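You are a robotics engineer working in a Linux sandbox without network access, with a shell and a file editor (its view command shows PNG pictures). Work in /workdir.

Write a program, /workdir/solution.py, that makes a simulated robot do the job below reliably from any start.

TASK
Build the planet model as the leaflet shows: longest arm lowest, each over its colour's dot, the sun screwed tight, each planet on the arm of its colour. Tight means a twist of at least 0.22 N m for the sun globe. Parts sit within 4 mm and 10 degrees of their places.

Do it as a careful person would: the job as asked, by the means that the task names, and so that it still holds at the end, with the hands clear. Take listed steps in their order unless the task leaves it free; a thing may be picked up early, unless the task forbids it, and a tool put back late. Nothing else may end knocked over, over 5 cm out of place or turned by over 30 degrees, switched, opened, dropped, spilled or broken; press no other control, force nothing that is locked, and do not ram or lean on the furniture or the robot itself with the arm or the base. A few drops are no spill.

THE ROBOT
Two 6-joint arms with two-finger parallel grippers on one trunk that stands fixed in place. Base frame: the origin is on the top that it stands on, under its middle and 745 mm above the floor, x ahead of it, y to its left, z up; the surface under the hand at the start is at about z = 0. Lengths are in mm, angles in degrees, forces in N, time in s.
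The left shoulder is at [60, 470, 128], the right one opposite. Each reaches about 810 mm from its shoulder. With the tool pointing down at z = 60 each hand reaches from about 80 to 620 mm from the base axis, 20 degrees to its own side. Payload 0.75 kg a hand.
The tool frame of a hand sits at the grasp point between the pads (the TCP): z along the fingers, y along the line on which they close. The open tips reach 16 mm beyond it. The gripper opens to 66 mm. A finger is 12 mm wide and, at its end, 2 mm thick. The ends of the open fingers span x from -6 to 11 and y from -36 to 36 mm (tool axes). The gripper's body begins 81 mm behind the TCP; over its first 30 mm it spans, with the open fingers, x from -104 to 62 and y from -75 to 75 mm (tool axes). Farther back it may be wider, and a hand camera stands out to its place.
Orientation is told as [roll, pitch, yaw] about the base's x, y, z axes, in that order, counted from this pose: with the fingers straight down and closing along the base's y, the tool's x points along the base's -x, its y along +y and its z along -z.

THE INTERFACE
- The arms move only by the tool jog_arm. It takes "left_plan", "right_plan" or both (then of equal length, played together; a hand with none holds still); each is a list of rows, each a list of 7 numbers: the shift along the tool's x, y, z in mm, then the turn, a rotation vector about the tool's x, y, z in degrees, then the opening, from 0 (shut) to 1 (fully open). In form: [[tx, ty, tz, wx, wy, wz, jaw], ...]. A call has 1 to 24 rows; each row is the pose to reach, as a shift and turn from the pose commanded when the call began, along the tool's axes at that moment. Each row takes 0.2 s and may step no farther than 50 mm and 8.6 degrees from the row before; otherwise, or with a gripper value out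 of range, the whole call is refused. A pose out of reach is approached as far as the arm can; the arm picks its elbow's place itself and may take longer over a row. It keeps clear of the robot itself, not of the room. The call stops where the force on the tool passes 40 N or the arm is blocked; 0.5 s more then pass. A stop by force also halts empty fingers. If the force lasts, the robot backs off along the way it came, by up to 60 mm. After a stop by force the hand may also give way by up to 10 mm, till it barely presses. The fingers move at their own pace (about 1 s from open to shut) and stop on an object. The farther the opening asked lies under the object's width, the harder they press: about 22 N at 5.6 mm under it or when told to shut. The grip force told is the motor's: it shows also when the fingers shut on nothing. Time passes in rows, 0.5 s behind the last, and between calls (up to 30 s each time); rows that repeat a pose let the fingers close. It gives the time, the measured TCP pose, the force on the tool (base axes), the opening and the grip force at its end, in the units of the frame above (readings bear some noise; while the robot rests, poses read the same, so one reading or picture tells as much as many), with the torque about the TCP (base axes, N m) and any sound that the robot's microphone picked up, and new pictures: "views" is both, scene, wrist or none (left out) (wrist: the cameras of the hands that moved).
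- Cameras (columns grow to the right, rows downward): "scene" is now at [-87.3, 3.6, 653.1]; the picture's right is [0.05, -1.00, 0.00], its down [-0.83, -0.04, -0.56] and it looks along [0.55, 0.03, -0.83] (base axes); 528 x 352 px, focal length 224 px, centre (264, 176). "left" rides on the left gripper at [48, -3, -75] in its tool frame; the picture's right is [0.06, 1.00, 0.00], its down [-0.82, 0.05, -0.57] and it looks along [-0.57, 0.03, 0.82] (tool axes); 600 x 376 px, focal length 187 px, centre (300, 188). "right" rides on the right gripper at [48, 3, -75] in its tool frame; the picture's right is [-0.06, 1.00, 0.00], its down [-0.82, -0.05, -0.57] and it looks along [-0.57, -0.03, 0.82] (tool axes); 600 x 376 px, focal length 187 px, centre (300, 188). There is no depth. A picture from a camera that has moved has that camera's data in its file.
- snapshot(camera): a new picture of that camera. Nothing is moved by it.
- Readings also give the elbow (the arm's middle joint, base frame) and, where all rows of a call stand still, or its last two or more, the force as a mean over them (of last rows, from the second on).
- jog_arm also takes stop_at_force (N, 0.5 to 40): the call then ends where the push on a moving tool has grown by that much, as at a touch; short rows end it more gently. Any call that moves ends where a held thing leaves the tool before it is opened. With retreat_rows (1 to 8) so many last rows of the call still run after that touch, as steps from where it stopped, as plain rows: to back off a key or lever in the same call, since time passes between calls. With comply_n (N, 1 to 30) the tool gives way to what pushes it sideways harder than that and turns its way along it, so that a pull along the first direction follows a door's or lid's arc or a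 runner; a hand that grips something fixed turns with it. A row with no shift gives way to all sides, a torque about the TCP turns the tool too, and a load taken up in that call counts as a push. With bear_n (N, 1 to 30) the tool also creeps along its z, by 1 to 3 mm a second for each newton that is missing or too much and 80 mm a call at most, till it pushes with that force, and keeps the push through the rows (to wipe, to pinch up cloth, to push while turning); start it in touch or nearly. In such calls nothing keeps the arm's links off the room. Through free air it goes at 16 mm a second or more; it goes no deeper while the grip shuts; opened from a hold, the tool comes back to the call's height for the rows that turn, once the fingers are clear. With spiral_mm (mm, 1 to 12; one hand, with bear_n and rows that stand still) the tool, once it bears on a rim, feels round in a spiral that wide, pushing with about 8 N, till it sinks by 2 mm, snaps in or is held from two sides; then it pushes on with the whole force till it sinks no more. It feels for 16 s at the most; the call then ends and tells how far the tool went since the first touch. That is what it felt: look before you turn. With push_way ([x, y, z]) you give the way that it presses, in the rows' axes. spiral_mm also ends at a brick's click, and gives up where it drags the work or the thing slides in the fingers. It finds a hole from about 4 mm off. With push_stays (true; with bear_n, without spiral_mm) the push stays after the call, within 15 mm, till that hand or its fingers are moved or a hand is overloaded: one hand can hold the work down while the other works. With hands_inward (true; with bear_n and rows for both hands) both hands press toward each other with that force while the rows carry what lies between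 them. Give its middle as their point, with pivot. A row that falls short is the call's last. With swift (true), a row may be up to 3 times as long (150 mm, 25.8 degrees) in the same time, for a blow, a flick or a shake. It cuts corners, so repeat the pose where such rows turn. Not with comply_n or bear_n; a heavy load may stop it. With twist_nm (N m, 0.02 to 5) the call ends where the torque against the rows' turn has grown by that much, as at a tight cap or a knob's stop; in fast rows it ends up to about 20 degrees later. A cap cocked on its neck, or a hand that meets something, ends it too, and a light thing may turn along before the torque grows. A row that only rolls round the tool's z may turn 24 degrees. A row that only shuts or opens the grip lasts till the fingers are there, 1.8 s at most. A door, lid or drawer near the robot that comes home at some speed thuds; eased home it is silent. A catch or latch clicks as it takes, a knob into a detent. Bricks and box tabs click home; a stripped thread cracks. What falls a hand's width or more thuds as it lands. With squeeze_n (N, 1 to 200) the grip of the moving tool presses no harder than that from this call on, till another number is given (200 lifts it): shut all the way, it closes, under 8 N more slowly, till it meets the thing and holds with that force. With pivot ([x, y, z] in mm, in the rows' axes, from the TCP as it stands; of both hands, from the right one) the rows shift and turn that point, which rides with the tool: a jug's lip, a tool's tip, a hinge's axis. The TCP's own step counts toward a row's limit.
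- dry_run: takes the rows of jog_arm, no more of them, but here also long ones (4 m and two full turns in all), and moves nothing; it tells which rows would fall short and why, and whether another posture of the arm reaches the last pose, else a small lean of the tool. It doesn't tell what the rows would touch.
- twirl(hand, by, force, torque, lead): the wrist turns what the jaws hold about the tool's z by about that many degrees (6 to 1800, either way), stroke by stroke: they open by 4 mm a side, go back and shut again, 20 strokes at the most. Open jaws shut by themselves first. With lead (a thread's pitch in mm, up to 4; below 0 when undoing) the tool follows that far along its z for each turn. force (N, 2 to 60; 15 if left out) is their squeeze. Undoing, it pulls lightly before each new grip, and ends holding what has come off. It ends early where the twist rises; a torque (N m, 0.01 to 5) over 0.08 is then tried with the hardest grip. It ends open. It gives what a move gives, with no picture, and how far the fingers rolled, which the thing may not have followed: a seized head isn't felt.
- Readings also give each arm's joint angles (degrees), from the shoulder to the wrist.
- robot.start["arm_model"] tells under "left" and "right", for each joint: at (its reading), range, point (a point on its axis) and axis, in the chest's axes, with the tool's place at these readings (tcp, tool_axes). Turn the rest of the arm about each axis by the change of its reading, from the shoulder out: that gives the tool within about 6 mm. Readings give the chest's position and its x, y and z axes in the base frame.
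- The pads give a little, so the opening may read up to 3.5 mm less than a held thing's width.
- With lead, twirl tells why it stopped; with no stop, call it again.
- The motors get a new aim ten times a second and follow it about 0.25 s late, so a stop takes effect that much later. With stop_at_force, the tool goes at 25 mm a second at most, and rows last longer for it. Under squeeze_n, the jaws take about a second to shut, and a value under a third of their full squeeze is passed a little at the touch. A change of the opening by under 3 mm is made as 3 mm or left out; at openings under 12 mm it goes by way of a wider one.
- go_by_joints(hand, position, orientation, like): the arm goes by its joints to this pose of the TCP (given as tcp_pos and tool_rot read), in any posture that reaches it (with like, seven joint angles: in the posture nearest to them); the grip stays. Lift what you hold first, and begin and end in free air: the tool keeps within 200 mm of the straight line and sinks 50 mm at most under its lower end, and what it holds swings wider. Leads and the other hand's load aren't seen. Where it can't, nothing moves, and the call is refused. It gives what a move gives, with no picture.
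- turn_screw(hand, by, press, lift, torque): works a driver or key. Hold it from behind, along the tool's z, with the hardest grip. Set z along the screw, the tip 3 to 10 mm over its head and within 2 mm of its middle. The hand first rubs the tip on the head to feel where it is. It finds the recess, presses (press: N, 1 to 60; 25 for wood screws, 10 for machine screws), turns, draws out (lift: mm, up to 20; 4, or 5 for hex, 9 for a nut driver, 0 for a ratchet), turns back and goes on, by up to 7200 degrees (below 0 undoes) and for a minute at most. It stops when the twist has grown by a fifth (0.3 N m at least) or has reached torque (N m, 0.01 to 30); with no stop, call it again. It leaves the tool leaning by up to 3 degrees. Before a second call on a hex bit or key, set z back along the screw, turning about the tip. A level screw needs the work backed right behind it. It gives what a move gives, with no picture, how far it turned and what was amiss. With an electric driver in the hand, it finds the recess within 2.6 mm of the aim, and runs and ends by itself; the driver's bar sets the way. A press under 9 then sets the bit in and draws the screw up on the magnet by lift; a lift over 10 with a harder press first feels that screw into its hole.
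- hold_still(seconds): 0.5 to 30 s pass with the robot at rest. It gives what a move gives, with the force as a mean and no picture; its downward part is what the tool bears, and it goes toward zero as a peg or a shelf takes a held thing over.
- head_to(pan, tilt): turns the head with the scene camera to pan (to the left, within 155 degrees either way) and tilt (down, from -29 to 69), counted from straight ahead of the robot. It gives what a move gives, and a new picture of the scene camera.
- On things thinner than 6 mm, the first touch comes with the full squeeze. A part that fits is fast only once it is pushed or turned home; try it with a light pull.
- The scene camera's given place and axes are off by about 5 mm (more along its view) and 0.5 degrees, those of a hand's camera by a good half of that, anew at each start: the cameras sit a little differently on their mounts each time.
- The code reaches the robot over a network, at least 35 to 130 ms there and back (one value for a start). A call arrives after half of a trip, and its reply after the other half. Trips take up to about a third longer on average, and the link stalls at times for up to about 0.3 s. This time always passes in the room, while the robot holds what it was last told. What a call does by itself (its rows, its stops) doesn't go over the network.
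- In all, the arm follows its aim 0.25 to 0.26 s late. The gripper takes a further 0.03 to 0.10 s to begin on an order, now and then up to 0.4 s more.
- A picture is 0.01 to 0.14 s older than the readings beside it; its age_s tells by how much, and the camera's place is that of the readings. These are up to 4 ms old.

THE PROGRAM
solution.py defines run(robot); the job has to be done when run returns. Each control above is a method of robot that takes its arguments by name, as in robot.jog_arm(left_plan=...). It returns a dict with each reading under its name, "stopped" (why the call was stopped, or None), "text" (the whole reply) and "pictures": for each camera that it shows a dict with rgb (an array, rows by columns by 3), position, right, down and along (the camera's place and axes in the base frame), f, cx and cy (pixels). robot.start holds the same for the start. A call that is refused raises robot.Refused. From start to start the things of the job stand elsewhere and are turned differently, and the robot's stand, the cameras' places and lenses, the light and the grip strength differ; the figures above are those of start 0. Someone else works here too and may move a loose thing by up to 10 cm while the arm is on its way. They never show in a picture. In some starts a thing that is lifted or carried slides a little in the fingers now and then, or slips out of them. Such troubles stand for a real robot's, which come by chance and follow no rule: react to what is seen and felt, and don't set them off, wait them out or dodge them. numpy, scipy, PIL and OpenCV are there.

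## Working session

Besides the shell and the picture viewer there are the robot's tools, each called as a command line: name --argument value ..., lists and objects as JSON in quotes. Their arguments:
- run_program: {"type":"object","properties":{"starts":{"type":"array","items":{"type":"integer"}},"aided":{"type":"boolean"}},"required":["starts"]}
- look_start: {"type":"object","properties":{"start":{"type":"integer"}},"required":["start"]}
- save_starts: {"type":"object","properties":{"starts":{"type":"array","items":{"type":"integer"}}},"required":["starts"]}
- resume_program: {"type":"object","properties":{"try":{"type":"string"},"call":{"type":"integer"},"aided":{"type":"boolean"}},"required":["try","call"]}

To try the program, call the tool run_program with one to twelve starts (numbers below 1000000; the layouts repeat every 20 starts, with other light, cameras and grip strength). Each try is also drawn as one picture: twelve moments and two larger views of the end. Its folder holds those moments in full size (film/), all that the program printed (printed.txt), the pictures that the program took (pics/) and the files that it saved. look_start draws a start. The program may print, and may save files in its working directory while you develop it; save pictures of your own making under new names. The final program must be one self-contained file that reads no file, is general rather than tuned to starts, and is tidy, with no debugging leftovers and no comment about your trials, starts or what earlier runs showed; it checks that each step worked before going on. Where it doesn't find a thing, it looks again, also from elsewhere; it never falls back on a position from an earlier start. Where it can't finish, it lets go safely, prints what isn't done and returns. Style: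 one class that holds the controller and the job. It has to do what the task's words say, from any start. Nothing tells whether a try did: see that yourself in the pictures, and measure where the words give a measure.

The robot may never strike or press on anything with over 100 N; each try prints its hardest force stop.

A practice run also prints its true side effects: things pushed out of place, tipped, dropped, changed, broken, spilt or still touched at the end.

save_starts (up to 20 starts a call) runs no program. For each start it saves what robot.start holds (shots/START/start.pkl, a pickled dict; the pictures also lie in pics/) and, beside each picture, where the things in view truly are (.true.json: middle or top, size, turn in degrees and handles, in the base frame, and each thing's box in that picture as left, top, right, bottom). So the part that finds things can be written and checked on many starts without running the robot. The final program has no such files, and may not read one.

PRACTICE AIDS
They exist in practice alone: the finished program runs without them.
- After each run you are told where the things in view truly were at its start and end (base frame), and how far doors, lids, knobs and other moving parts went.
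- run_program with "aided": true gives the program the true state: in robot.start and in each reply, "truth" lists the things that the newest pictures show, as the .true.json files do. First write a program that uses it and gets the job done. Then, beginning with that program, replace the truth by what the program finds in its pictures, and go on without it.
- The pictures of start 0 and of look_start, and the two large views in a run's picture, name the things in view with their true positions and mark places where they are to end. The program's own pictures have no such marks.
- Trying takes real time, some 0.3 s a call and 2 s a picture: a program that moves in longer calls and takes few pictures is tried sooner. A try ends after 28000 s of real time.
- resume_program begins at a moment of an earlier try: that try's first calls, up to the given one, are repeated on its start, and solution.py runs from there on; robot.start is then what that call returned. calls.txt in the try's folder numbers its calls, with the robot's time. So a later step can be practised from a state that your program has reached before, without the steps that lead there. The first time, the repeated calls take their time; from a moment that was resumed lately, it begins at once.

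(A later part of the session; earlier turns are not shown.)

```bash
cd /workdir && cat src/50_job.py src/70_globes.py
```

```text
    # ------------------------------------------------------------------ looking around

    def survey(self, hand, inward=0):
        """Pictures of the hand's side of the table, looking ahead or turned that far toward the middle."""
        self.grip(hand, 66)
        side, views = np.sign(SHOULDER[hand][1]), []
        for x, y in ((400, 400), (400, 190), (270, 190), (140, 190), (170, 360), (270, 400)):
            for lean in (0, 15, 30):
                pose = frame([x, side * y, 220], tool_turn(-side * inward, lean))
                if self.posture(hand, pose) is not None:
                    views.append(self.travel(hand, pose, look=True))
                    break
        return views

    def take_stock(self, views, parts):
        """Notes where these parts lie, as far as the pictures show them."""
        for view in views:
            self.place_view(view)
        for part in parts:
            pose = self.locate(part, views)
            if pose is not None:
                self.loose[part] = pose
            for view in views:
                view["tones"] = {material: tone for material, tone in view["tones"].items() if material == "brass"}

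    def aimed_at(self, hand, place, direction, slant, distance):
        """A reachable pose from which the hand's camera sees a place between the fingers, or None."""
        for tip in (0, 10, -10, 20, 30):
            for farther in (0, 30, 60):
                turn = tool_turn(direction, slant + tip - 24)
                sight = UP * np.cos(np.radians(slant + tip)) - heading(direction) * np.sin(np.radians(slant + tip))
                pose = frame(place + sight * (distance + farther) - turn @ self.mount[hand][:3, 3], turn)
                if self.room(hand, pose, self.obstacles()) > 20 and self.permitted(hand, pose, 66):
                    return pose
        return None

    def look_at(self, hand, place, turns=(45, -45), slant=28, distance=175):
        """Pictures of a place from several sides; after each failure, from other ones."""
        outward, views = azimuth(place - SHOULDER[hand]) + (0, 15, -15, 30, -30)[self.failures % 5], []
        for turn in turns:
            for share in (1, 0.6, 0.2, 1.6, 2.4, 3.2):
                pose = self.aimed_at(hand, place, outward + turn * share, slant, distance + 4 * self.failures)
                if pose is None:
                    continue
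                if all(norm((pose @ self.mount[hand] - view["pose"])[:3, 3]) > 50 for view in views):
                    views.append(self.travel(hand, pose, look=True))
                    break
        return views

    @staticmethod
    def nearest_hands(place):
        return sorted(SHOULDER, key=lambda hand: norm(place[:2] - SHOULDER[hand][:2]))

    def use(self, hand):
        """Clears the way for a hand by parking the other one."""
        other = next(name for name in SHOULDER if name != hand)
        if abs(self.tool(other)[1, 3]) < 400 or self.tool(other)[2, 3] < 250:
            self.park(other)
        return hand

    def search_for(self, part):
        """Looks for a part that isn't where it was: on its own side of the table, on the other, then across both."""
        for inward, hand in product((0, 90), sorted(SHOULDER, key=lambda hand: hand != HANDS[part[0]])):
            wanted = [other for other in PARTS if other == part or (HANDS[other[0]] == hand and not inward)]
            views = self.survey(self.use(hand), inward)
            self.take_stock(views, [other for other in wanted if other not in self.mounted])
            if part in self.loose:
                return
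        raise Trouble(f"{name_of(part)} is nowhere to be seen")

    def find_base(self):
        """Rough pose of the base, from the head's camera."""
        for pan, pitch in ((0, 56), (20, 62), (-20, 62), (0, 69), (0, 45)):
            self.reading = {**self.reading, **self.robot.head_to(pan=pan, tilt=pitch)}
            base = self.search_base(self.view("scene"), TABLE_MIDDLE, 230)
            if base is not None:
                self.base = base
                return
        raise Trouble("the base is nowhere to be seen")

    def fit_base(self, view, guess):
        """The base's pose near a guess, by what shows of its dots, and the share of their outlines that was found."""
        hand, parts = view["camera"], dict(self.mounted)
        if hand in self.held:
            parts[self.held[hand][0]] = inv(guess) @ view["tool"] @ self.held[hand][1]
        screens = [solid for part, pose in parts.items() for solid in screens_of(part, pose)]
        level = frame(guess[:3, 3] * [1, 1, 0], [0, 0, azimuth(guess[:3, 0])])
        return self.fit([view], screens + solids_of(BASE), level, [4, 4, 1.5, 0.3, 0.3, 3], (6, 4, 2.5, 1.5, 1.5))

    def update_base(self, view, needed=True):
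        """Measures the base in a hand's picture; returns how far it was from where it was thought to be."""
        pose, support = self.fit_base(view, self.base)
        if support < 0.45:
            rough = self.search_base(view, self.base[:3, 3], 140)
            if rough is not None:
                pose, support = max((pose, support + 0.1), self.fit_base(view, rough), key=lambda fit: fit[1])
        self.note("base", support, pose[:3, 3], azimuth(pose[:3, 0]), tilt(pose))
        if support < 0.45 and not needed:
            return 0.0
        if support < 0.4:
            self.lost_base = True
            raise Trouble("the base's dots don't show")
        moved, self.base, self.lost_base = norm(pose[:2, 3] - self.base[:2, 3]), pose, False
        return moved

    def look_at_base(self, hand):
        for turn in (0, 50, -50):
            try:
                for view in self.look_at(hand, self.base[:3, 3] + UP * DISC_TOP, [turn], 20, 250):
                    self.update_base(view)
                    return view
            except Trouble:
                self.park(hand)
                self.find_base()
        raise Trouble("the base can't be measured")

    # ------------------------------------------------------------------ taking and putting down

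    def approach(self, hand, part, tool):
        """Goes to just before a grip, which counts as failed until the fingers hold; returns the hand's picture."""
        self.failed_grips.append((part, tool))
        self.travel(hand, backed(tool, 45))
        return self.look(hand)

    def close_on(self, hand, part, pose, tool, width):
        """Moves in from just before a grip, closes the fingers and checks that they hold the part."""
        self.glide(hand, backed(tool, 22), 12)
        self.settle(hand, backed(tool, 22), (0, 0, 12), 0.7, 3.0, 2.0, 3)
        self.glide(hand, tool, 6, rest=1)
        short = (inv(self.tool(hand)) @ tool)[2, 3]
        if short < 4:
            self.settle(hand, tool, (0, 0, 12), 0.5, 0.8, 1.5, 3)
            short = (inv(self.tool(hand)) @ tool)[2, 3]
        self.note("at grip", (inv(self.tool(hand)) @ tool)[:3, 3])
        if short > 2.5:
            raise Trouble(f"the fingers can't get down to {name_of(part)}")
        grip = inv(self.tool(hand)) @ pose
        reached = self.grip(hand, 0)
        self.note("gripped", part, reached, width, self.reading[hand + "_grasp_force"])
        if not (2 * GLOBES[part[1]] if part[0] == "globe" else width) - 4.0 < reached < width + 4.5:
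            raise Trouble(f"the fingers missed {name_of(part)}")
        self.failed_grips.pop()
        self.held[hand], self.unseen = (part, frame([0, -grip[1, 3], 0]) @ grip if part[0] == "globe" else grip), 0

    def pick(self, hand, part, views, tool, width, opening):
        """Takes a loose part and lifts it."""
        before = self.loose[part]
        views = views + [self.approach(hand, part, tool)]
        near, support = self.fit(views[-1:], solids_of(part), before, [3, 3, 1, 2, 2, 2], (5, 3, 2))
        if support < 0.25 or norm(near[:3, 3] - before[:3, 3]) > 6:
            raise Trouble(f"{name_of(part)} is no longer where it was")
        solids, turning = (solids_of(part), (1.5, 1.5, 1.5)) if part[0] == "arm" else (solids_of(part)[:-1], FIXED)
        pose = self.fit(views + views[-1:], solids, before, [2, 2, 2, *turning], (2, 1.5))[0]
        self.note("pick", part, before[:3, 3], near[:3, 3], pose[:3, 3], support, tilt(pose))
        self.loose[part] = pose
        self.grip(hand, opening)
        self.close_on(hand, part, pose, pose @ inv(before) @ tool, width)
        self.lift(hand, max(16, (POST_TOP + 10 - pose[2, 3]) * self.on_post(pose)))
        self.see_held(hand, self.look(hand))

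    def lift(self, hand, height):
        """Lifts what the hand has taken, slowly at first; a globe that lies under something, by the freest way."""
        def freedom(shift):
            poses = [frame(shift * share) @ start for share in (0.25, 0.5, 0.75, 1)]
            poses += [raised(poses[-1], rise) for rise in (20, 40, 70)]
            rooms = [min(self.gripper_room(pose, self.opening(hand), overhead, -50),
                         self.gap(placed(part, pose @ grip), overhead)) for pose in poses]
            return min(3, *rooms) - 0.01 * norm(shift[:2])

        (part, grip), start, obstacles, shifts = self.held[hand], self.tool(hand), self.obstacles(), [UP * height]
        overhead = obstacles[obstacles[:, 2] > max((start @ grip)[2, 3], DISC_TOP - 1)]
        if part[0] == "globe" and not self.in_holder(part, start @ grip) and freedom(shifts[0]) < -0.5:
            aslant = [heading(way) * far + UP * rise for way in range(0, 360, 30)
                      for far, rise in ((12, 25), (25, 8), (25, 40), (50, 25))]
            shifts += [shift for shift in aslant if self.posture(hand, frame(shift) @ start, 2.0) is not None]
        self.note("lift", len(shifts), freedom(shifts[0]), max(shifts, key=freedom))
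        self.glide(hand, frame(max(shifts, key=freedom)) @ start, 4)
        self.rise(hand, 40)

    def see_arm(self, view, part, pose):
        """A held arm's pose near a guess, or as it may have slid from there, and the share of its outline found."""
        solids, spread, reaches = solids_of(part), [2, 1, 2, 0.7, 4, 1.5], (3, 2, 1.5, 1.2)
        fits = [self.fit([view], solids, pose, spread, reaches, view["tool"])]
        if fits[0][1] < 0.53:
            pivot = view["tool"] @ frame([0, 0, 13])
            for (x, z), slip in product(((0, 0), (-3.5, 0), (3.5, 0), (0, 3.5)), (0, -9, 9, -20, 20, -33, 33)):
                slid = pivot @ frame([x, 0, z], [0, slip, 0]) @ inv(pivot) @ pose
                fits.append(self.fit([view], solids, slid, spread, (4, *reaches), view["tool"]))
        return max(fits, key=lambda fit: max(fit[1] + 0.22, 0.55) if fit is fits[0] else fit[1])

    def see_ball(self, view, part, pose):
        """A held globe's place near a guess and the share of its outline found; its distance stays unless it slid."""
        sight = pointed(pose, unit(pose[:3, 3] - view["pose"][:3, 3]))
        body = [("shaded grey" if skin == "grey" else skin, *shape) for skin, *shape in solids_of(part)[:-1]]
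        turning = (4, 4, 4) if part[1] == "yellow" else FIXED
        found, support = self.fit([view], body, pose, [2, 2, 0.03, *turning], (3, 2, 1.5), sight)
        if support < 0.45 or norm(found[:3, 3] - pose[:3, 3]) > 0.7:
            slid = self.fit([view], body, pose, [4, 4, 2, *turning], (12, 8, 5, 3, 1.5, 1.5), sight)
            return slid if slid[1] > support - 0.02 else (found, support)
        return found, support

    def see_foot(self, view, part, pose):
        """A held globe's pose, turned to suit its peg or neck in the picture; None if that doesn't show.

        The farther from its last place a foot is found, the more plainly it has to show.
        """
        def fitted(guess, doubt):
            found, support = self.fit([view], solids, guess, [*FIXED, 6, 6, 6], (4, 2, 1.5, 1.2))
            found = pointed(pose, found[:3, 2])
            return found, support - doubt * np.interp(norm(rotvec(inv(pose) @ found)), [0, 60], [0.4, 1])

        solids = screens_of(part, np.eye(4))[:-1] + solids_of(part)[-1:]
        fits = [fitted(pose, 0.0)]
        if fits[0][1] < 0.6:
            axis, clear = self.search_peg([view], part[1], pose[:3, 3], pose[:3, 2], -np.inf)
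            guesses = swung(pose, view) + swung(pointed(pose, axis), view) * int(clear > 1)
            fits += [fitted(guess, 0.24) for guess in guesses]
        found, support = max(fits, key=lambda fit: fit[1])
        self.note("foot", len(fits) > 1, support, fits[0][1])
        return found if support > 0.3 else None

    def see_held(self, hand, view):
        """Measures how the hand holds its part; returns how far the part has turned in the fingers."""
        part, before = self.held[hand]
        if self.opening(hand) < 4:
            raise Trouble(f"{name_of(part)} has slipped out of the fingers")
        pose, support = (self.see_arm if part[0] == "arm" else self.see_ball)(view, part, view["tool"] @ before)
        if support < 0.25:
            pose = None
        elif part[0] == "globe":
            pose = self.see_foot(view, part, pose)
        self.unseen = self.unseen + 1 if pose is None else 0
        grip = before if pose is None else inv(view["tool"]) @ pose
        self.note("held", part, grip[:3, 3], grip[:3, 2], azimuth(grip[:3, 0]), support, self.opening(hand), self.unseen)
        self.held[hand] = (part, grip)
        return norm(rotvec(inv(before) @ grip))

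    def check_held(self, hand, view, allowed):
        """Measures the held part and objects if it doesn't show or has turned by more than is allowed."""
        if self.see_held(hand, view) > allowed or self.unseen > 1:
            raise Trouble(f"{name_of(self.held[hand][0])} has moved in the fingers")

    def unhold(self, hand):
        """Notes that the hand's part, if it has one, stays where it is now."""
        if hand in self.held:
            part, grip = self.held.pop(hand)
            if part == BASE:
                self.base, self.lost_base = self.tool(hand) @ grip, True
            else:
                self.loose[part] = self.tool(hand) @ grip

    def let_go(self, hand, spare=10):
        """Opens the fingers a little and draws the hand back along them."""
        self.unhold(hand)
        self.grip(hand, self.opening(hand) + spare)
        for distance in (40, 25, 12):
            if self.posture(hand, backed(self.tool(hand), distance), 1.0) is not None:
                self.glide(hand, backed(self.tool(hand), distance), 7)
                break

    def put_down(self, hand):
        """Lays the held part on a free place of the table."""
        part, grip = self.held[hand]
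        if part[0] == "globe" and self.unseen > 1 and self.foot_shows(part[1], grip[:3, 2]):
            # a foot that ought to show, and doesn't, is behind its ball
            grip = pointed(grip, unit(self.mount[hand][:3, 3] - grip[:3, 3]))
            self.held[hand] = (part, grip)
        poses = (self.resting(hand, part, grip, self.opening(hand), useful) for useful in (True, False))
        pose = next((pose for pose in poses if pose is not None), None)
        if pose is None:
            raise Trouble(f"there is no place to put {name_of(part)} down")
        tool = pose @ inv(grip)
        self.see_held(hand, self.travel(hand, raised(tool, 45), look=True))
        grip = self.held[hand][1]
        tool = raised(tool, lowest(part, pose) - lowest(part, tool @ grip))
        self.glide(hand, raised(tool, 9), 8, rest=1)
        for level in (1.5, -7):
            self.glide(hand, raised(tool, level), 2, rest=1)
            if self.tool(hand)[2, 3] - tool[2, 3] > level + 1.8:
                break
        self.note("put down", part, (self.tool(hand) @ grip)[:3, 3], tilt(self.tool(hand) @ grip))
        self.glide(hand, raised(self.tool(hand), 0.3), 2)
        self.let_go(hand, 12)

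    def move_base(self):
        """Brings the base to a place where both hands can work on it."""
        for hand in self.nearest_hands(self.base[:3, 3]):
            if hand in self.held:
                continue
            self.grip(self.use(hand), 66)
            self.look_at_base(hand)
            for stand, (tool, width, opening) in product(self.good_stands(), self.picks(hand, BASE, True)):
                change, grip = inv(self.base) @ stand, inv(tool) @ self.base
                way = [raised(self.base @ frame(change[:3, 3] * share, rotvec(change) * share) @ inv(grip), 30)
                       for share in np.linspace(0, 1, 7)]
                angles = [self.posture(hand, pose, 4.0) for pose in way + [backed(stand @ inv(grip), 40)]]
                if all(each is not None for each in angles) and abs(np.diff(angles, axis=0)).max() < 60:
                    return self.shift_base(hand, tool, width, opening, way)
        raise Trouble("the base is out of reach")

    def shift_base(self, hand, tool, width, opening, way):
        """Takes hold of the base and brings it to the end of a way: carried if it has to turn, otherwise slid."""
        before = self.base
        if self.update_base(self.approach(hand, BASE, tool)) > 8:
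            raise Trouble("the base has been moved")
        self.grip(hand, opening)
        self.close_on(hand, BASE, self.base, self.base @ inv(before) @ tool, width)
        self.tight = False
        if norm(rotvec(inv(way[0]) @ way[-1])) > 12:
            self.carry_base(hand, way)
        goal = raised(way[-1], self.tool(hand)[2, 3] - way[-1][2, 3])
        if norm((goal - self.tool(hand))[:3, 3]) > 5:
            self.glide(hand, goal, 3, rest=2)
            self.note("base slid", (self.tool(hand) @ self.held[hand][1])[:3, 3], self.reading[hand + "_force"])
        self.let_go(hand, 16)
        self.grip(hand, 66)
        self.look_at_base(hand)
        self.leeway = np.clip(self.overreach(self.base).max() + 5, 24, self.leeway + 10)

    def leave_base(self, hand):
        """Sets the held base down where it is; fingers that have lost it rise clear of its post instead."""
        if self.opening(hand) < 4:
            self.unhold(hand)
            self.rise(hand, 60)
        else:
            self.sink(hand, (self.tool(hand) @ self.held[hand][1])[2, 3], step=3.0)
            self.unhold(hand)

    def carry_base(self, hand, way):
        """Lifts the held base just clear of the table, follows a way of tool poses and sets it down.

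        The shoulder can't rise under that weight, so the way is kept from leading toward it.
        """
        grip, wrists = self.held[hand][1], np.array([wrist_of(hand, pose) * [1, 1, 0] for pose in way])
        shifts = unit(wrists) * np.maximum.accumulate(norm(wrists, axis=1))[:, None] - wrists
        way = [frame(shift) @ pose for shift, pose in zip(shifts, way)]
        self.follow(hand, np.linspace(self.joints(hand), self.needed_posture(hand, way[0]), 6)[1:], rest=2)
        more = np.clip(16 - (self.tool(hand) @ grip)[2, 3], 0, 20)
        path = [self.above(hand, self.needed_posture(hand, pose), more) for pose in way]
        self.follow(hand, np.linspace(self.joints(hand), path[0], 4)[1:])
        self.note("base lifted", more, (self.tool(hand) @ grip)[:3, 3], norm(shifts, axis=1))
        self.follow(hand, np.vstack([np.linspace(start, end, 5)[1:] for start, end in zip(path, path[1:])]), rest=2)
        self.note("base carried", (self.tool(hand) @ grip)[:3, 3], self.reading[hand + "_force"])
        self.follow(hand, np.linspace(path[-1], self.needed_posture(hand, raised(way[-1], -30), 0.0), 8)[1:], rest=2)
    def socket_of(self, part):
        """The mouth that takes a globe's foot, as a pose in the room, and the solids round it in that pose's frame."""
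        arm = ("arm", "grey" if part == SUN else part[1])
        reach, height = ARMS[arm[1]]
        mouth = UP * (POST_TOP - self.seat_of(arm)[2, 3]) if part == SUN else np.array([reach, 0, height])
        solids = solids_of(arm)[5:7] if part == SUN else solids_of(arm)[:3]
        solids = [(material, corners - mouth, 0) for material, corners, _ in solids]
        return self.base @ self.mounted[arm] @ frame(mouth), solids

    def see_socket(self, view, socket, spread):
        """Corrects the pose of the mouth that the held globe is meant for, across the line of sight."""
        part, grip = self.held[view["camera"]]
        solids = screens_of(part, inv(socket) @ view["tool"] @ grip) + self.socket_of(part)[1]
        sight = pointed(socket, unit(socket[:3, 3] - view["pose"][:3, 3]))
        reaches = (2 * spread + 1, 3, 2, 1.5, 1.2)
        found, support = self.fit([view], solids, socket, [spread, spread, 0.01, *FIXED], reaches, sight)
        self.note("socket", support, (found[:3, 3] - socket[:3, 3]) @ view["tool"][:3, :3])
        if support > 0.3:
            return found
        if self.update_base(view) > 4:
            raise Trouble("the base has been moved")
        return socket

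    def insert_globe(self, hand):
        """Brings the held globe's foot into its mouth; returns the mouth's pose.

        The camera tells least about the foot's distance. Where the foot is blocked, its height tells that.
        """
        part, grip = self.held[hand]
        turn = self.mounting(hand, part, grip, self.opening(hand))[:3, :3]

        def foot():
            return apply(self.held[hand][1], foot_of(part[1]))

        def foot_at(place):
            return frame(place - turn @ foot_of(part[1]), turn) @ inv(self.held[hand][1])

        self.hover(hand, foot_at(self.socket_of(part)[0][:3, 3]), 50)
        view = self.look(hand)
        self.update_base(view, needed=False)
        self.check_held(hand, view, 12)
        socket = self.see_socket(view, self.socket_of(part)[0], 3.0)
        self.glide(hand, foot_at(socket[:3, 3] + UP * 16), 10)
        depths = np.linspace(-4, 4, 81)
        belief, drift = np.zeros_like(depths), np.zeros(3)
        for offset in np.vstack([np.zeros((4, 3)), circle(0.9, 0, 4), circle(1.8, 0, 5)]):
            self.glide(hand, foot_at(socket[:3, 3] + UP * 8), 4, rest=1)
            self.settle(hand, foot_at(socket[:3, 3] + UP * 8), foot(), 4.0, 2.0, 3.0, 2)
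            view = self.look(hand)
            self.check_held(hand, view, 12)
            socket = self.see_socket(view, socket, 1.5)
            errors = depths[:, None] * unit(socket[:3, 3] - view["pose"][:3, 3])
            best = np.argmax(belief - 0.5 * (depths / 1.2) ** 2)
            aim = socket[:3, 3] - errors[best] - drift + offset
            self.settle(hand, foot_at(aim + UP * 4.5), foot(), 0.25, tries=20)
            self.sink(hand, apply(self.tool(hand), foot())[2] - aim[2] + 6, foot(), 1.5)
            view = self.look(hand)
            socket = self.see_socket(view, socket, 1.0)
            globe = self.see_ball(view, part, view["tool"] @ self.held[hand][1])[0]
            misses = apply(globe, foot_of(part[1])) - socket[:3, 3] + errors
            ahead = unit(errors[-1] * [1, 1, 0])  # log
            self.note("try", depths[best], 0, misses[40] @ ahead, misses[40] @ np.cross(UP, ahead), misses[40, 2], (apply(self.tool(hand), foot()) - aim)[2])
            if misses[best, 2] < -2.8:
                return frame(-errors[best]) @ socket
            aside = norm(misses[:, :2], axis=1)
            rests = -np.clip((1.05 - aside) / 0.8, 0, 1)
            likely = np.exp(-0.5 * ((misses[:, 2] - rests) / 0.4) ** 2) * soft(aside - 0.4, 0.2)
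            belief = 0.7 * belief + np.log(likely + 0.01)
            drift = 0.5 * drift + 0.35 * np.clip(misses[best] - offset, -1.5, 1.5) * [1, 1, 0]
            self.sink(hand, -6, foot(), 2.0)
        raise Trouble(f"{name_of(part)} doesn't go into its place")

    def push_home(self, hand, socket):
        """Lowers the held planet's peg down its cup, and objects if most of the peg stays out."""
        part, grip = self.held[hand]
        foot = apply(grip, foot_of(part[1]))
        for attempt in range(4):
            rest = apply(self.tool(hand), foot)[2] - socket[2, 3] + PEG_LENGTH
            self.note("rest", rest, self.reading[hand + "_force"])
            if rest < 2.5 or attempt == 3:
                break
            self.sink(hand, rest + 1, foot, 1.5)
        if rest > PEG_LENGTH / 2:
            raise Trouble(f"{name_of(part)} sticks in the mouth of its cup")

    def mount_globe(self, hand):
        """Sets the held sun on the stud, or the held planet into its cup, and checks that it stays there."""
        part = self.held[hand][0]
        socket = self.insert_globe(hand)
        if part != SUN:
            self.push_home(hand, socket)
        self.let_go(hand)
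        seat = frame(socket[:3, 3] + UP * (GLOBES[part[1]] + (8 if part == SUN else 1)))
        pose, support = self.fit([self.look(hand)], solids_of(part)[:-1], seat, [1, 1, 4, *FIXED], (8, 5, 3, 2, 1.5))
        self.note("mounted", part, pose[:3, 3] - seat[:3, 3], support)
        if support < 0.35 or norm(pose[:3, 3] - seat[:3, 3]) > (6 if part == SUN else 3.5):
            raise Trouble(f"{name_of(part)} isn't seated")
        self.mark_mounted(part, pose)

    # ------------------------------------------------------------------ screwing the sun on

    def roll(self, hand, angle, **options):
        """Turns the wrist alone, clockwise as seen from above; returns the twist that it then holds."""
        steps = np.linspace(0, angle, int(abs(angle) / 7.5) + 2)[1:]
        self.send(hand, [self.command[hand] + np.eye(6)[5] * step for step in steps], **options)
        return self.reading[hand + "_ft_torque"][2]

    def straddle_sun(self, hand):
        """Puts the open fingers round the sun with the wrist wound back; returns how far the sun is above its seat."""
        def wound_back(centre):
            return frame(centre + UP * 7, tool_turn(azimuth(centre - SHOULDER[hand]) + STROKE / 2, 0))

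        self.grip(hand, 64, squeeze_n=200)
        if norm(self.tool(hand)[:3, 3] - self.base[:3, 3] - UP * self.mounted[SUN][2, 3]) > 22:
            self.hover(hand, wound_back(apply(self.base, self.mounted[SUN][:3, 3])), 48)
            if self.update_base(self.look(hand)) > 5:
                raise Trouble("the base has been moved")
            self.glide(hand, wound_back(apply(self.base, self.mounted[SUN][:3, 3] + UP * 4)), 6)
        self.roll(hand, -STROKE / 2 - self.joints(hand)[5])
        view = self.look(hand)
        self.update_base(view)
        guess = self.base @ raised(self.mounted[SUN], 2.5)
        pose, support = self.fit([view], solids_of(SUN)[:1], guess, [1, 1, 4, *FIXED], (7, 4, 2, 1.5))
        self.note("sun", (inv(self.base) @ pose)[:3, 3], support)
        if support < 0.4:
            del self.mounted[SUN]
            raise Trouble("the sun isn't on the stud")
        self.settle(hand, wound_back(pose[:3, 3]), (0, 0, 7), 0.6, 1.5, 1.0, 4)
        return (inv(self.base) @ pose)[2, 3] - self.mounted[SUN][2, 3]

    def screw_sun(self, hand):
        """Runs the sun down its thread with a light grip that would slip, then tightens it."""
        gap, stiff, idle = np.inf, False, []
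        for _ in range(16):
            before, gap = gap, self.straddle_sun(hand)
            if stiff and gap > 2.5:
                # stiff so far above its seat, the sun is cocked on its thread: undo it by a stroke
                self.roll(hand, STROKE)
                self.grip(hand, 0)
                self.roll(hand, -STROKE)
                gap, stiff = np.inf, False
            elif stiff or gap > before - 0.3:
                stiff = False
                if self.tighten(hand, np.clip(np.median(idle or [0.08]), 0.03, 0.15)) and self.straddle_sun(hand) < 2.5:
                    self.tight = True
                    return self.let_go(hand)
            else:
                self.grip(hand, 0, squeeze_n=7)
                try:
                    idle += [self.roll(hand, STROKE / 2, twist_nm=0.1) for _ in range(2)]
                except Trouble:
                    stiff = True
        raise Trouble("the sun doesn't get tight")

    def tighten(self, hand, idle):
        """Turns the sun in small steps, bearing down so that the base stays; returns whether it reached its twist.

        `idle` is what the wrist's torque reads while the sun runs freely.
        """
        self.grip(hand, 0)
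        self.sink(hand, 8, step=2.0)
        twists, turned, loaded = [0.0], 0.0, 0.0
        while turned < STROKE and loaded < 36 and np.mean(twists[-2:]) < TWIST:
            step = np.clip((TWIST - twists[-1]) * 20, 1.5, 7)
            twists.append(self.roll(hand, step) - idle)
            turned, loaded = turned + step, loaded + step * (twists[-1] > 0.12)
        self.note("tighten", idle, turned, np.array(twists))
        self.roll(hand, -1.5)
        self.sink(hand, -0.5)
        return np.mean(twists[-2:]) > TWIST - 0.05
```

```bash
cd /workdir && grep -n "def swung" -A22 src/00_head.py; grep -n "def least_slant" -A8 src/00_head.py; grep -n "def slant_of" -A6 src/00_head.py; grep -n "def tool_turn" -A6 src/00_head.py; grep -n "def search_peg" -A200 src/30_parts.py | head -150; cat tmp/f1.py; cat dev/devkit.py; cat g.sh
```

```text
157:def swung(pose, view):
158-    """A globe's pose with its foot swung far toward and away from a camera, and a little to the sides."""
159-    pivot = unit(np.cross(pose[:3, 2], pose[:3, 3] - view["pose"][:3, 3]))
160-    return [pointed(pose, unit(rot(pivot * swing) @ pose[:3, 2] + pivot * aside))
161-            for swing in range(-60, 61, 12) for aside in (-0.16, 0, 0.16)]
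162-
163-
164-def tilt(pose):
165-    return np.degrees(np.arccos(np.clip(pose[2, 2], -1, 1)))
166-
167-
168-def circle(radius, height=0.0, count=24):
169-    return heading(np.arange(count) * 360 / count) * radius + UP * height
170-
171-
172-def solids_of(part):
173-    """A part as convex solids (material, corners, radius of a ball); an earlier one hides a later one.
174-
175-    A rim is a sharp edge on a hub's top, a far rim the one that shows through its bore.
176-    An arm's origin is under its hub, with x toward its cup. A globe's is its centre, with its peg down.
177-    """
178-    kind, colour = part
179-
251:def least_slant(colour):
252-    """The slant from which the hand's camera sees a held globe's foot."""
253-    return {"sun": 19.0, "yellow": 35.0}.get(colour, 3 + 1.3 * GLOBES[colour])
254-
255-
256-def backed(tool, distance):
257-    return tool @ frame([0, 0, -distance])
258-
259-
246:def slant_of(axis):
247-    """How far a held globe's foot is turned toward the hand's camera, for its axis in the tool's frame."""
248-    return np.degrees(np.arctan2(-axis[0], -axis[2]))
249-
250-
251-def least_slant(colour):
252-    """The slant from which the hand's camera sees a held globe's foot."""
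134:def tool_turn(direction, lean):
135-    """Fingers down, then tipped toward `direction` by `lean`; the hand's camera trails behind."""
136-    return rot([0, 0, direction]) @ rot([0, -lean, 0]) @ np.diag([-1.0, 1.0, -1.0])
137-
138-
139-def soft(value, width):
140-    """A smooth step from 0 to 1 at value 0."""
169:    def search_peg(self, views, colour, centre, expected=UP, floor=-2.0):
170-        """The axis of a globe, from its peg to its top, and how clearly the peg shows."""
171-        radius = GLOBES[colour]
172-        material, length = ("sun", NECK_LENGTH) if colour == "sun" else ("brass", PEG_LENGTH)
173-        index = np.arange(3000)
174-        rise = 1 - (2 * index + 1) / len(index)
175-        axes = np.vstack([expected, heading(index * 137.508) * np.sqrt(1 - rise ** 2)[:, None] + UP * rise[:, None]])
176-        axes = axes[centre[2] - axes[:, 2] * (radius + length) > floor]
177-        points = centre - axes[:, None] * (radius + np.array([2.5, 5, 7.5, length - 2, length + 4]))[:, None]
178-        score = np.zeros(len(axes))
179-        for view in views:
180-            sight = centre - view["pose"][:3, 3]
181-            depth = (points - centre) @ unit(sight)
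182-            aside = norm(points - centre - depth[..., None] * unit(sight), axis=2) * norm(sight) / (norm(sight) + depth)
183-            open_view = (aside > radius + 1) | ((depth < 0) & (colour not in ("sun", "yellow", "orange")))
184-            tone, shown = self.probe(view, material, points)
185-            weights = np.array([1, 1, 1, 1, -1]) * min(200 / norm(sight), 1.3) ** 2
186-            score += (open_view * shown * (tone - [0.3, 0.3, 0.3, 0.3, 0])) @ weights
187-        best = np.argmax(score + 0.6 * axes @ expected)
188-        return axes[best], score[best]
189-
190-    def outline(self, view, solids, pose):
191-        """Points on the visible outline of each solid, with the outward directions in the picture."""
192-        eye, hulls, last = apply(inv(pose), view["pose"][:3, 3]), [], None
193-        for material, corners, radius in solids:
194-            inner = material in (*RIMS, "cup hole")
195-            if inner and (norm(eye - corners[0]) > 230 or (eye - corners[0])[2] < 0.5 * norm(eye - corners[0])):
196-                continue
197-            if material == "far rim" and last != "rim":
198-                continue
199-            if radius:
200-                share = (radius / norm(corners[0] - eye)) ** 2
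201-                horizon = circle(radius * np.sqrt(abs(1 - share)), 0, 48)[:, :2] @ across(corners[0] - eye)
202-                corners = corners[0] + (eye - corners[0]) * share + horizon
203-            if apply(inv(view["pose"]) @ pose, corners)[:, 2].min() < 25:
204-                continue
205-            pixels = self.project(view, apply(pose, corners))
206-            order = cv2.convexHull(np.float32(pixels), returnPoints=False).ravel()
207-            corners, pixels = corners[np.r_[order, order[0]]], pixels[np.r_[order, order[0]]]
208-            normals = unit(np.diff(pixels, axis=0))[:, ::-1] * [1, -1]
209-            run = np.r_[0, np.cumsum(norm(np.diff(pixels, axis=0), axis=1))]
210-            at = np.interp(np.arange(0.7, run[-1], 1.5), run, np.arange(len(run)))
211-            side = at.astype(int)
212-            points = corners[side] + (corners[side + 1] - corners[side]) * (at - side)[:, None]
213-            seen, shown = self.project(view, apply(pose, points)), np.ones(len(points), bool)
214-            outside = [(seen @ outward.T - (places * outward).sum(1)).max(1) for places, outward in hulls]
215-            if material == "far rim":
216-                shown = outside[-1] < -2.5
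217-            else:
218-                shown = np.all([shown] + [distance > 1.2 for distance in outside], 0)
219-                hulls.append((pixels[:-1], normals))
220-            last = material
221-            if material and shown.any():
222-                yield material, points[shown], normals[side][shown]
223-
224-    def find_edges(self, view, material, pixels, normals, reach):
225-        """How far outward from each pixel the material's edge lies, how sure that is, and whether it is in view."""
226-        steps = np.arange(-reach - 1.5, reach + 1.6, 0.5)
227-        lines = pixels[:, None] + steps[:, None] * normals[:, None]
228-        rim = material in RIMS
229-        tone = self.sample(self.tone(view, "brass" if rim else material), lines)
230-        colour = self.sample(view["contrasts"], lines)
231-        change = np.nan_to_num(colour[:, 3:-1] - colour[:, 1:-3])
232-        slope, linear = norm(change[..., :3], axis=2), norm(change[..., 3:], axis=2)
233-        fall = np.nan_to_num(np.maximum(tone[:, :-6], tone[:, 6:]) if rim else tone[:, :-6] - tone[:, 6:])
234-        peak = (slope[:, 1:-1] >= slope[:, :-2]) & (slope[:, 1:-1] >= slope[:, 2:])
235-        faint = np.clip(np.nan_to_num(colour[..., 2]).mean(1, keepdims=True) / 3, 0.025, 0.06)
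236-        sure = peak * np.minimum(slope[:, 1:-1] / faint, 1) * np.clip(fall / 0.35, 0, 1)
237-        best = (sure * np.sqrt(slope[:, 1:-1]) * np.exp(-0.5 * (steps[3:-3] / reach) ** 2)).argmax(1)
238-        every = np.arange(len(pixels))
239-        before, here, after = (linear[every, best + i] for i in range(3))
240-        top = np.clip(best + (after > here) - (before > here), 0, len(steps) - 7)
241-        before, here, after = (linear[every, top + i] for i in range(3))
242-        offsets = steps[3:-3][top] + np.clip(0.25 * (before - after) / (before - 2 * here + after - 1e-9), -0.35, 0.35)
243-        shown = self.sample(view["free"], pixels) > 0.9
244-        return offsets, sure[every, best] * shown, shown
245-
246-    def fit(self, views, solids, pose, spread, reaches=(3.0, 2.0, 1.5, 1.5), axes=None):
247-        """Fits a part's outline to the edges in the pictures; returns its pose and the share of the outline found.
248-
249-        `spread` is how far it may shift along and turn about its own axes, or those of the pose `axes`.
250-        """
251-        turn = np.kron(np.eye(2), np.eye(3) if axes is None else pose[:3, :3].T @ axes[:3, :3])
252-        six, stiff, support = np.zeros(6), turn @ np.diag(1 / np.array(spread, float) ** 2) @ turn.T, 0.0
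253-        for reach in reaches:
254-            rows = []
255-            for view in views:
256-                for material, points, normals in self.outline(view, solids, pose @ nudge(six)):
257-                    pixels = self.project(view, apply(pose @ nudge(six), points))
258-                    moved = [self.project(view, apply(pose @ nudge(six + step), points)) for step in np.eye(6) * 0.05]
259-                    slopes = ((moved - pixels) * normals).sum(2).T / 0.05
260-                    offsets, sure, shown = self.find_edges(view, material, pixels, normals, reach)
261-                    rows.append(np.c_[slopes, offsets, sure * min(1, 6 / np.sqrt(shown.sum() + 1)), sure, shown])
262-            if not rows:
263-                break
264-            rows, step = np.vstack(rows), np.zeros(6)
265-            slopes, offsets, weights, sure, shown = rows[:, :6], *rows[:, 6:].T
266-            for _ in range(6):
267-                trust = weights / (1 + ((offsets - slopes @ step) / (0.25 * reach)) ** 2) / 0.7 ** 2
268-                step = np.linalg.solve((slopes.T * trust) @ slopes + stiff, (slopes.T * trust) @ offsets - stiff @ six)
269-            six += step
270-            support = ((abs(offsets - slopes @ step) < 1) & (sure > 0.3)).sum() / (shown.sum() + 10)
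271-        return pose @ nudge(six), support
272-
273-    def fit_arm(self, views, part, guess):
274-        """Fits a loose arm; where the outline suits badly, also as it would lie tipped on an edge."""
275-        middle, spread = frame(UP * HUB_HEIGHT / 2), [3, 3, 3, 5, 5, 3]
276-        best = self.fit(views, solids_of(part), guess, spread)
277-        for roll, pitch in ((0, 0), (15, 0), (-15, 0), (0, 8), (0, -8), (32, 0), (-32, 0), (0, 18), (0, -18)):
278-            if best[1] < 0.74:
279-                tipped = best[0] @ middle @ frame(turn=[roll, pitch, 0]) @ inv(middle)
280-                best = max(best, self.fit(views, solids_of(part), tipped, spread), key=lambda fit: fit[1])
281-        return best
282-
283-    def fit_globe(self, views, part, centre):
284-        """Fits a loose globe, upright or lying; where the ringed one suits badly, also in every way it could lie."""
285-        colour, solids = part[1], solids_of(part)
286-        best = self.fit(views, solids[:-1], frame(centre), [3, 3, 3, *FIXED])
287-        centre = best[0][:3, 3]
288-        ground = DISC_TOP if self.on_disc(centre) else BOARD_TOP * soft(-self.off_board(centre), 6)
289-        axis, clear = self.search_peg(views, colour, centre, UP, min(ground, centre[2] - GLOBES[colour]) - 4)
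290-        self.note("peg", colour, axis, clear, centre[2] - GLOBES[colour], ground)
291-        # a ball that is clear of the ground stands on its peg, unless the peg shows plainly elsewhere
292-        if axis[2] < 0.87 and clear > np.interp(centre[2] - GLOBES[colour] - ground, [3, 11], [-1, 6]):
293-            best = self.fit(views, solids, pointed(best[0], axis), [2, 2, 2, 6, 6, 0.01])
294-        if colour == "yellow" and best[1] < 0.65:
295-            lies = [self.fit(views, solids, frame(centre, heading(way) * 46), [2, 2, 2, 12, 12, 0.01])
296-                    for way in range(0, 360, 40)]
297-            best = max(best, *lies, key=lambda fit: fit[1] + 0.15 * (fit is best))
298-        return best
299-
300-    def bar_colour(self, views, colour, pose):
301-        """How well the bar that leaves an arm's hub has the arm's colour, from 0 to 1."""
302-        return self.evidence(views, [(colour, apply(pose, np.linspace([19, 0, 2], [49, 0, 2], 12))[None], 1.0)])[0]
303-
304-    def locate(self, part, views, near=None):
305-        """Pose of a loose part in these pictures, or None; unless it shows well near a place, it may be anywhere."""
306-        search, fit = (self.search_arm, self.fit_arm) if part[0] == "arm" else (self.search_ball, self.fit_globe)
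307-        guesses, best = search(views, part[1], near), (0.0, None)
308-        top = max([0.5] + [score for _, score in guesses])
309-        if near is not None and top < 0.7:
310-            guesses += [guess for guess in search(views, part[1], None) if guess[1] > top + 0.1]
311-        guesses.sort(key=lambda guess: -guess[1])
312-        for guess, score in guesses:
313-            if score < max(0.45, guesses[0][1] - 0.15) or best[0] > score + 0.75:
314-                break
315-            pose, support = fit(views, part, guess)
316-            self.note("located", part, score, support, pose[:3, 3], tilt(pose))
317-            if support > 0.3 and (part[0] == "globe" or self.bar_colour(views, part[1], pose) > 0.3):
318-                best = max(best, (score + support, pose), key=lambda pair: pair[0])
import sys,pickle,json,glob; sys.path.insert(0,'/workdir/dev')
import devkit; ns,_=devkit.load(); globals().update(ns)
from PIL import Image
def ctl(run,call):
    fs=[f for f in glob.glob(f'/workdir/runs/{run}/state_*.pkl') if int(f.split('_')[-1][:-4])<=call]
    d=pickle.load(open(max(fs,key=lambda f:int(f.split('_')[-1][:-4])),'rb'))
    c=PlanetModelBuilder.__new__(PlanetModelBuilder); c.__dict__.update(d); return c
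def getv(run,n):
    v=pickle.load(open(f'/workdir/runs/{run}/v/{n:03d}.pkl','rb')); v['image']=v['image'].astype(np.float32); return v
if __name__=='__main__':
  run='064_start2046'; c=ctl(run,440)
  vs=[getv(run,n) for n in (105,106,110,115,117)]
  for n in (491,512,514,517,529):
    v=getv(run,105); v['image']=np.float32(Image.open(f'runs/063_start2046/pics/{n}_right.png').convert('RGB')); v['n']=-n; vs.append(v)
  for v in vs:
    pose=v['tool']@frame([1.7,0,6.7]); pose,s=c.see_ball(v,SUN,pose); out=[]
    solids=screens_of(SUN,np.eye(4))[:-1]+solids_of(SUN)[-1:]
    for sl in list(range(-160,-70,15))+list(range(25,125,10)):
        ax=v['tool'][:3,:3]@-np.array([np.sin(np.radians(sl)),0,np.cos(np.radians(sl))])
        f,sup=c.fit([v],solids,pointed(pose,ax),[*FIXED,6,6,6],(4,2,1.5,1.2))
        if sup>0.1: out.append(f'{sl}>{slant_of(f[:3,2]@v["tool"][:3,:3]):.0f}:{sup:.2f}')
    ax,cl=c.search_peg([v],'sun',pose[:3,3],v['tool'][:3,:3]@[-1,0,0],-np.inf)
    print(v['n'],round(s,2),'search',round(slant_of(ax@v['tool'][:3,:3])),round(cl,1),' '.join(out))
"""development harness: logs, saves views and state"""
import re,sys,glob,pickle,time,os
import numpy as np
np.set_printoptions(precision=2,suppress=True,linewidth=220)
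def load(src='/workdir/src'):
    code=''.join(open(f).read() for f in sorted(glob.glob(src+'/*.py')))
    ns={}; exec(compile(code,'built','exec'),ns); return ns,code
class Spy:
    def __init__(s,robot): s._r=robot; s.start=robot.start; s.Refused=robot.Refused; s.n=0
    def __getattr__(s,k):
        f=getattr(s._r,k)
        def g(**a):
            r=f(**a); s.n+=1
            print(s.n,k,' / '.join(l for l in r['text'].split('\n') if not re.match(r'(t|left_[\w ]+|right_[\w ]+|chest \w+|head pan, tilt):',l)),file=open('texts.txt','a'))
            return r
        return g
def find_state(r):
    me=np.r_[r['t'],r['left_joint angles'],r['right_joint angles']]; best=(1e9,None)
    for f in sorted(glob.glob('/workdir/runs/*/states.txt')):
        for l in open(f):
            w=l.split(); d=abs(np.array(w[1:],float)-me).sum()
            if d<=best[0]: best=(d,f.replace('states.txt',f'state_{w[0]}.pkl'))
    print('resumed',best); return best[1]
def dev(Base):
    class Dev(Base):
        def __init__(s,robot,state=None):
            s.logf=open('log.txt','a'); s.nview=0; os.makedirs('v',exist_ok=True); s.t0=time.time()
            robot=Spy(robot)
            if state is None and robot.start['t']>0: state=find_state(robot.start)
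            if state is None: super().__init__(robot)
            else:
                d=pickle.load(open(state,'rb')); robot.n=d.pop('_n'); s.failures=0; s.__dict__.update(d); s.robot=robot; s.reading={**s.reading,**robot.start}
        def note(s,*w):
            print(f"[c{s.robot.n} v{s.nview} t{s.reading.get('t',0):.0f} w{time.time()-s.t0:.0f}]",*[round(float(x),2) if isinstance(x,(float,np.floating)) else x for x in w],file=s.logf,flush=True)
        def view(s,c):
            v=super().view(c); s.nview+=1; v['n']=s.nview
            pickle.dump({**v,'image':v['image'].astype('u1'),'truth':s.reading.get('truth'),'call':s.robot.n},open(f'v/{s.nview:03d}.pkl','wb'))
            return v
        def send(s,hand,commands,look=False,**o):
            q0,c0=s.joints(hand),s.command[hand]
            r=super().send(hand,commands,look,**o)
            pickle.dump(dict(hand=hand,q0=q0,c0=c0,cmds=np.array(commands),q1=s.joints(hand),held=s.held.get(hand,[None])[0],by=sys._getframe(2).f_code.co_name,up=sys._getframe(3).f_code.co_name,n=s.robot.n,force=s.reading[hand+'_force'],torque=s.reading[hand+'_ft_torque']),open('moves.pkl','ab'))
            return r
        def save(s,name):
            d={k:v for k,v in s.__dict__.items() if k not in('robot','logf','t0')}; d['_n']=s.robot.n; d['trouble']=d['trouble'] and str(d['trouble'])
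            pickle.dump(d,open(f'state_{name}.pkl','wb')); s.note('STATE',name)
            print(name,s.reading['t'],*s.reading['left_joint angles'],*s.reading['right_joint angles'],file=open('states.txt','a'))
        def checkpoint(s,part): s.save(f"{s.robot.n}")
        def truth(s,name,r=None):
            for t in (r or s.reading).get('truth') or []:
                if t['name'].startswith(name): return t
    return Dev

def guarded(c,f):
    import traceback
    try: f()
    except Exception as e:
        c.note('END',repr(e)); print(traceback.format_exc(),file=open('tb.txt','w'))

def at_call(Base,robot,run,call,trouble=None):
    """controller for a moment of a try that has no state of its own"""
    fs=[f for f in glob.glob(f'/workdir/runs/{run}/state_*.pkl') if int(f.split('_')[-1][:-4])<=call]
    c=dev(Base)(robot,max(fs,key=lambda f:int(f.split('_')[-1][:-4]))); f=open(f'/workdir/runs/{run}/moves.pkl','rb')
    while 1:
        try: m=pickle.load(f)
        except EOFError: break
        if c.robot.n<m['n']<=call: c.command[m['hand']]=m['cmds'][-1]
    c.robot.n=call; c.trouble=trouble
    return c

def auto(Base,robot):
    """find the try and call that this resume starts from; take over a trouble logged at that call"""
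    r=robot.start; best=(1e9,)
    for d in sorted(glob.glob('/workdir/runs/0[3-9]*')+glob.glob('/workdir/runs/1*')):
        if not(os.path.exists(d+'/calls.txt') and os.path.exists(d+'/moves.pkl')): continue
        ns=[int(w[0]) for w in map(str.split,open(d+'/calls.txt')) if w and w[0].isdigit() and abs(float(w[1])-r['t'])<0.11]
        if not ns: continue
        f=open(d+'/moves.pkl','rb')
        while 1:
            try: m=pickle.load(f)
            except EOFError: break
            if abs(m['n']-ns[-1])<6:
                e=abs(np.delete(r[m['hand']+'_joint angles'],2)-m['q1']).sum()
                if e<=best[0]: best=(e,d.split('/')[-1],ns[-1])
    _,run,call=best; print(best)
    tr=[l.split('TROUBLE')[1] for l in open(f'/workdir/runs/{run}/log.txt') if l.startswith(f'[c{call} ') and 'TROUBLE' in l]
    return at_call(Base,robot,run,call,tr[0] if tr else None)
#!/bin/bash
# g.sh run from to [exclude] [width]
awk -v a=$2 -v b=$3 '{c=substr($1,3)+0; if(c>=a&&c<=b) print}' /workdir/runs/$1/log.txt | grep -vE "located|STATE|${4:-zzzz}" | sed -E "s/ t[0-9]+ w[0-9]+\]/]/; s/[(),']//g; s/np.float64//g; s/ +/ /g; s/\[ /[/g; s/ \]/]/g" | cut -c1-${5:-140}
```

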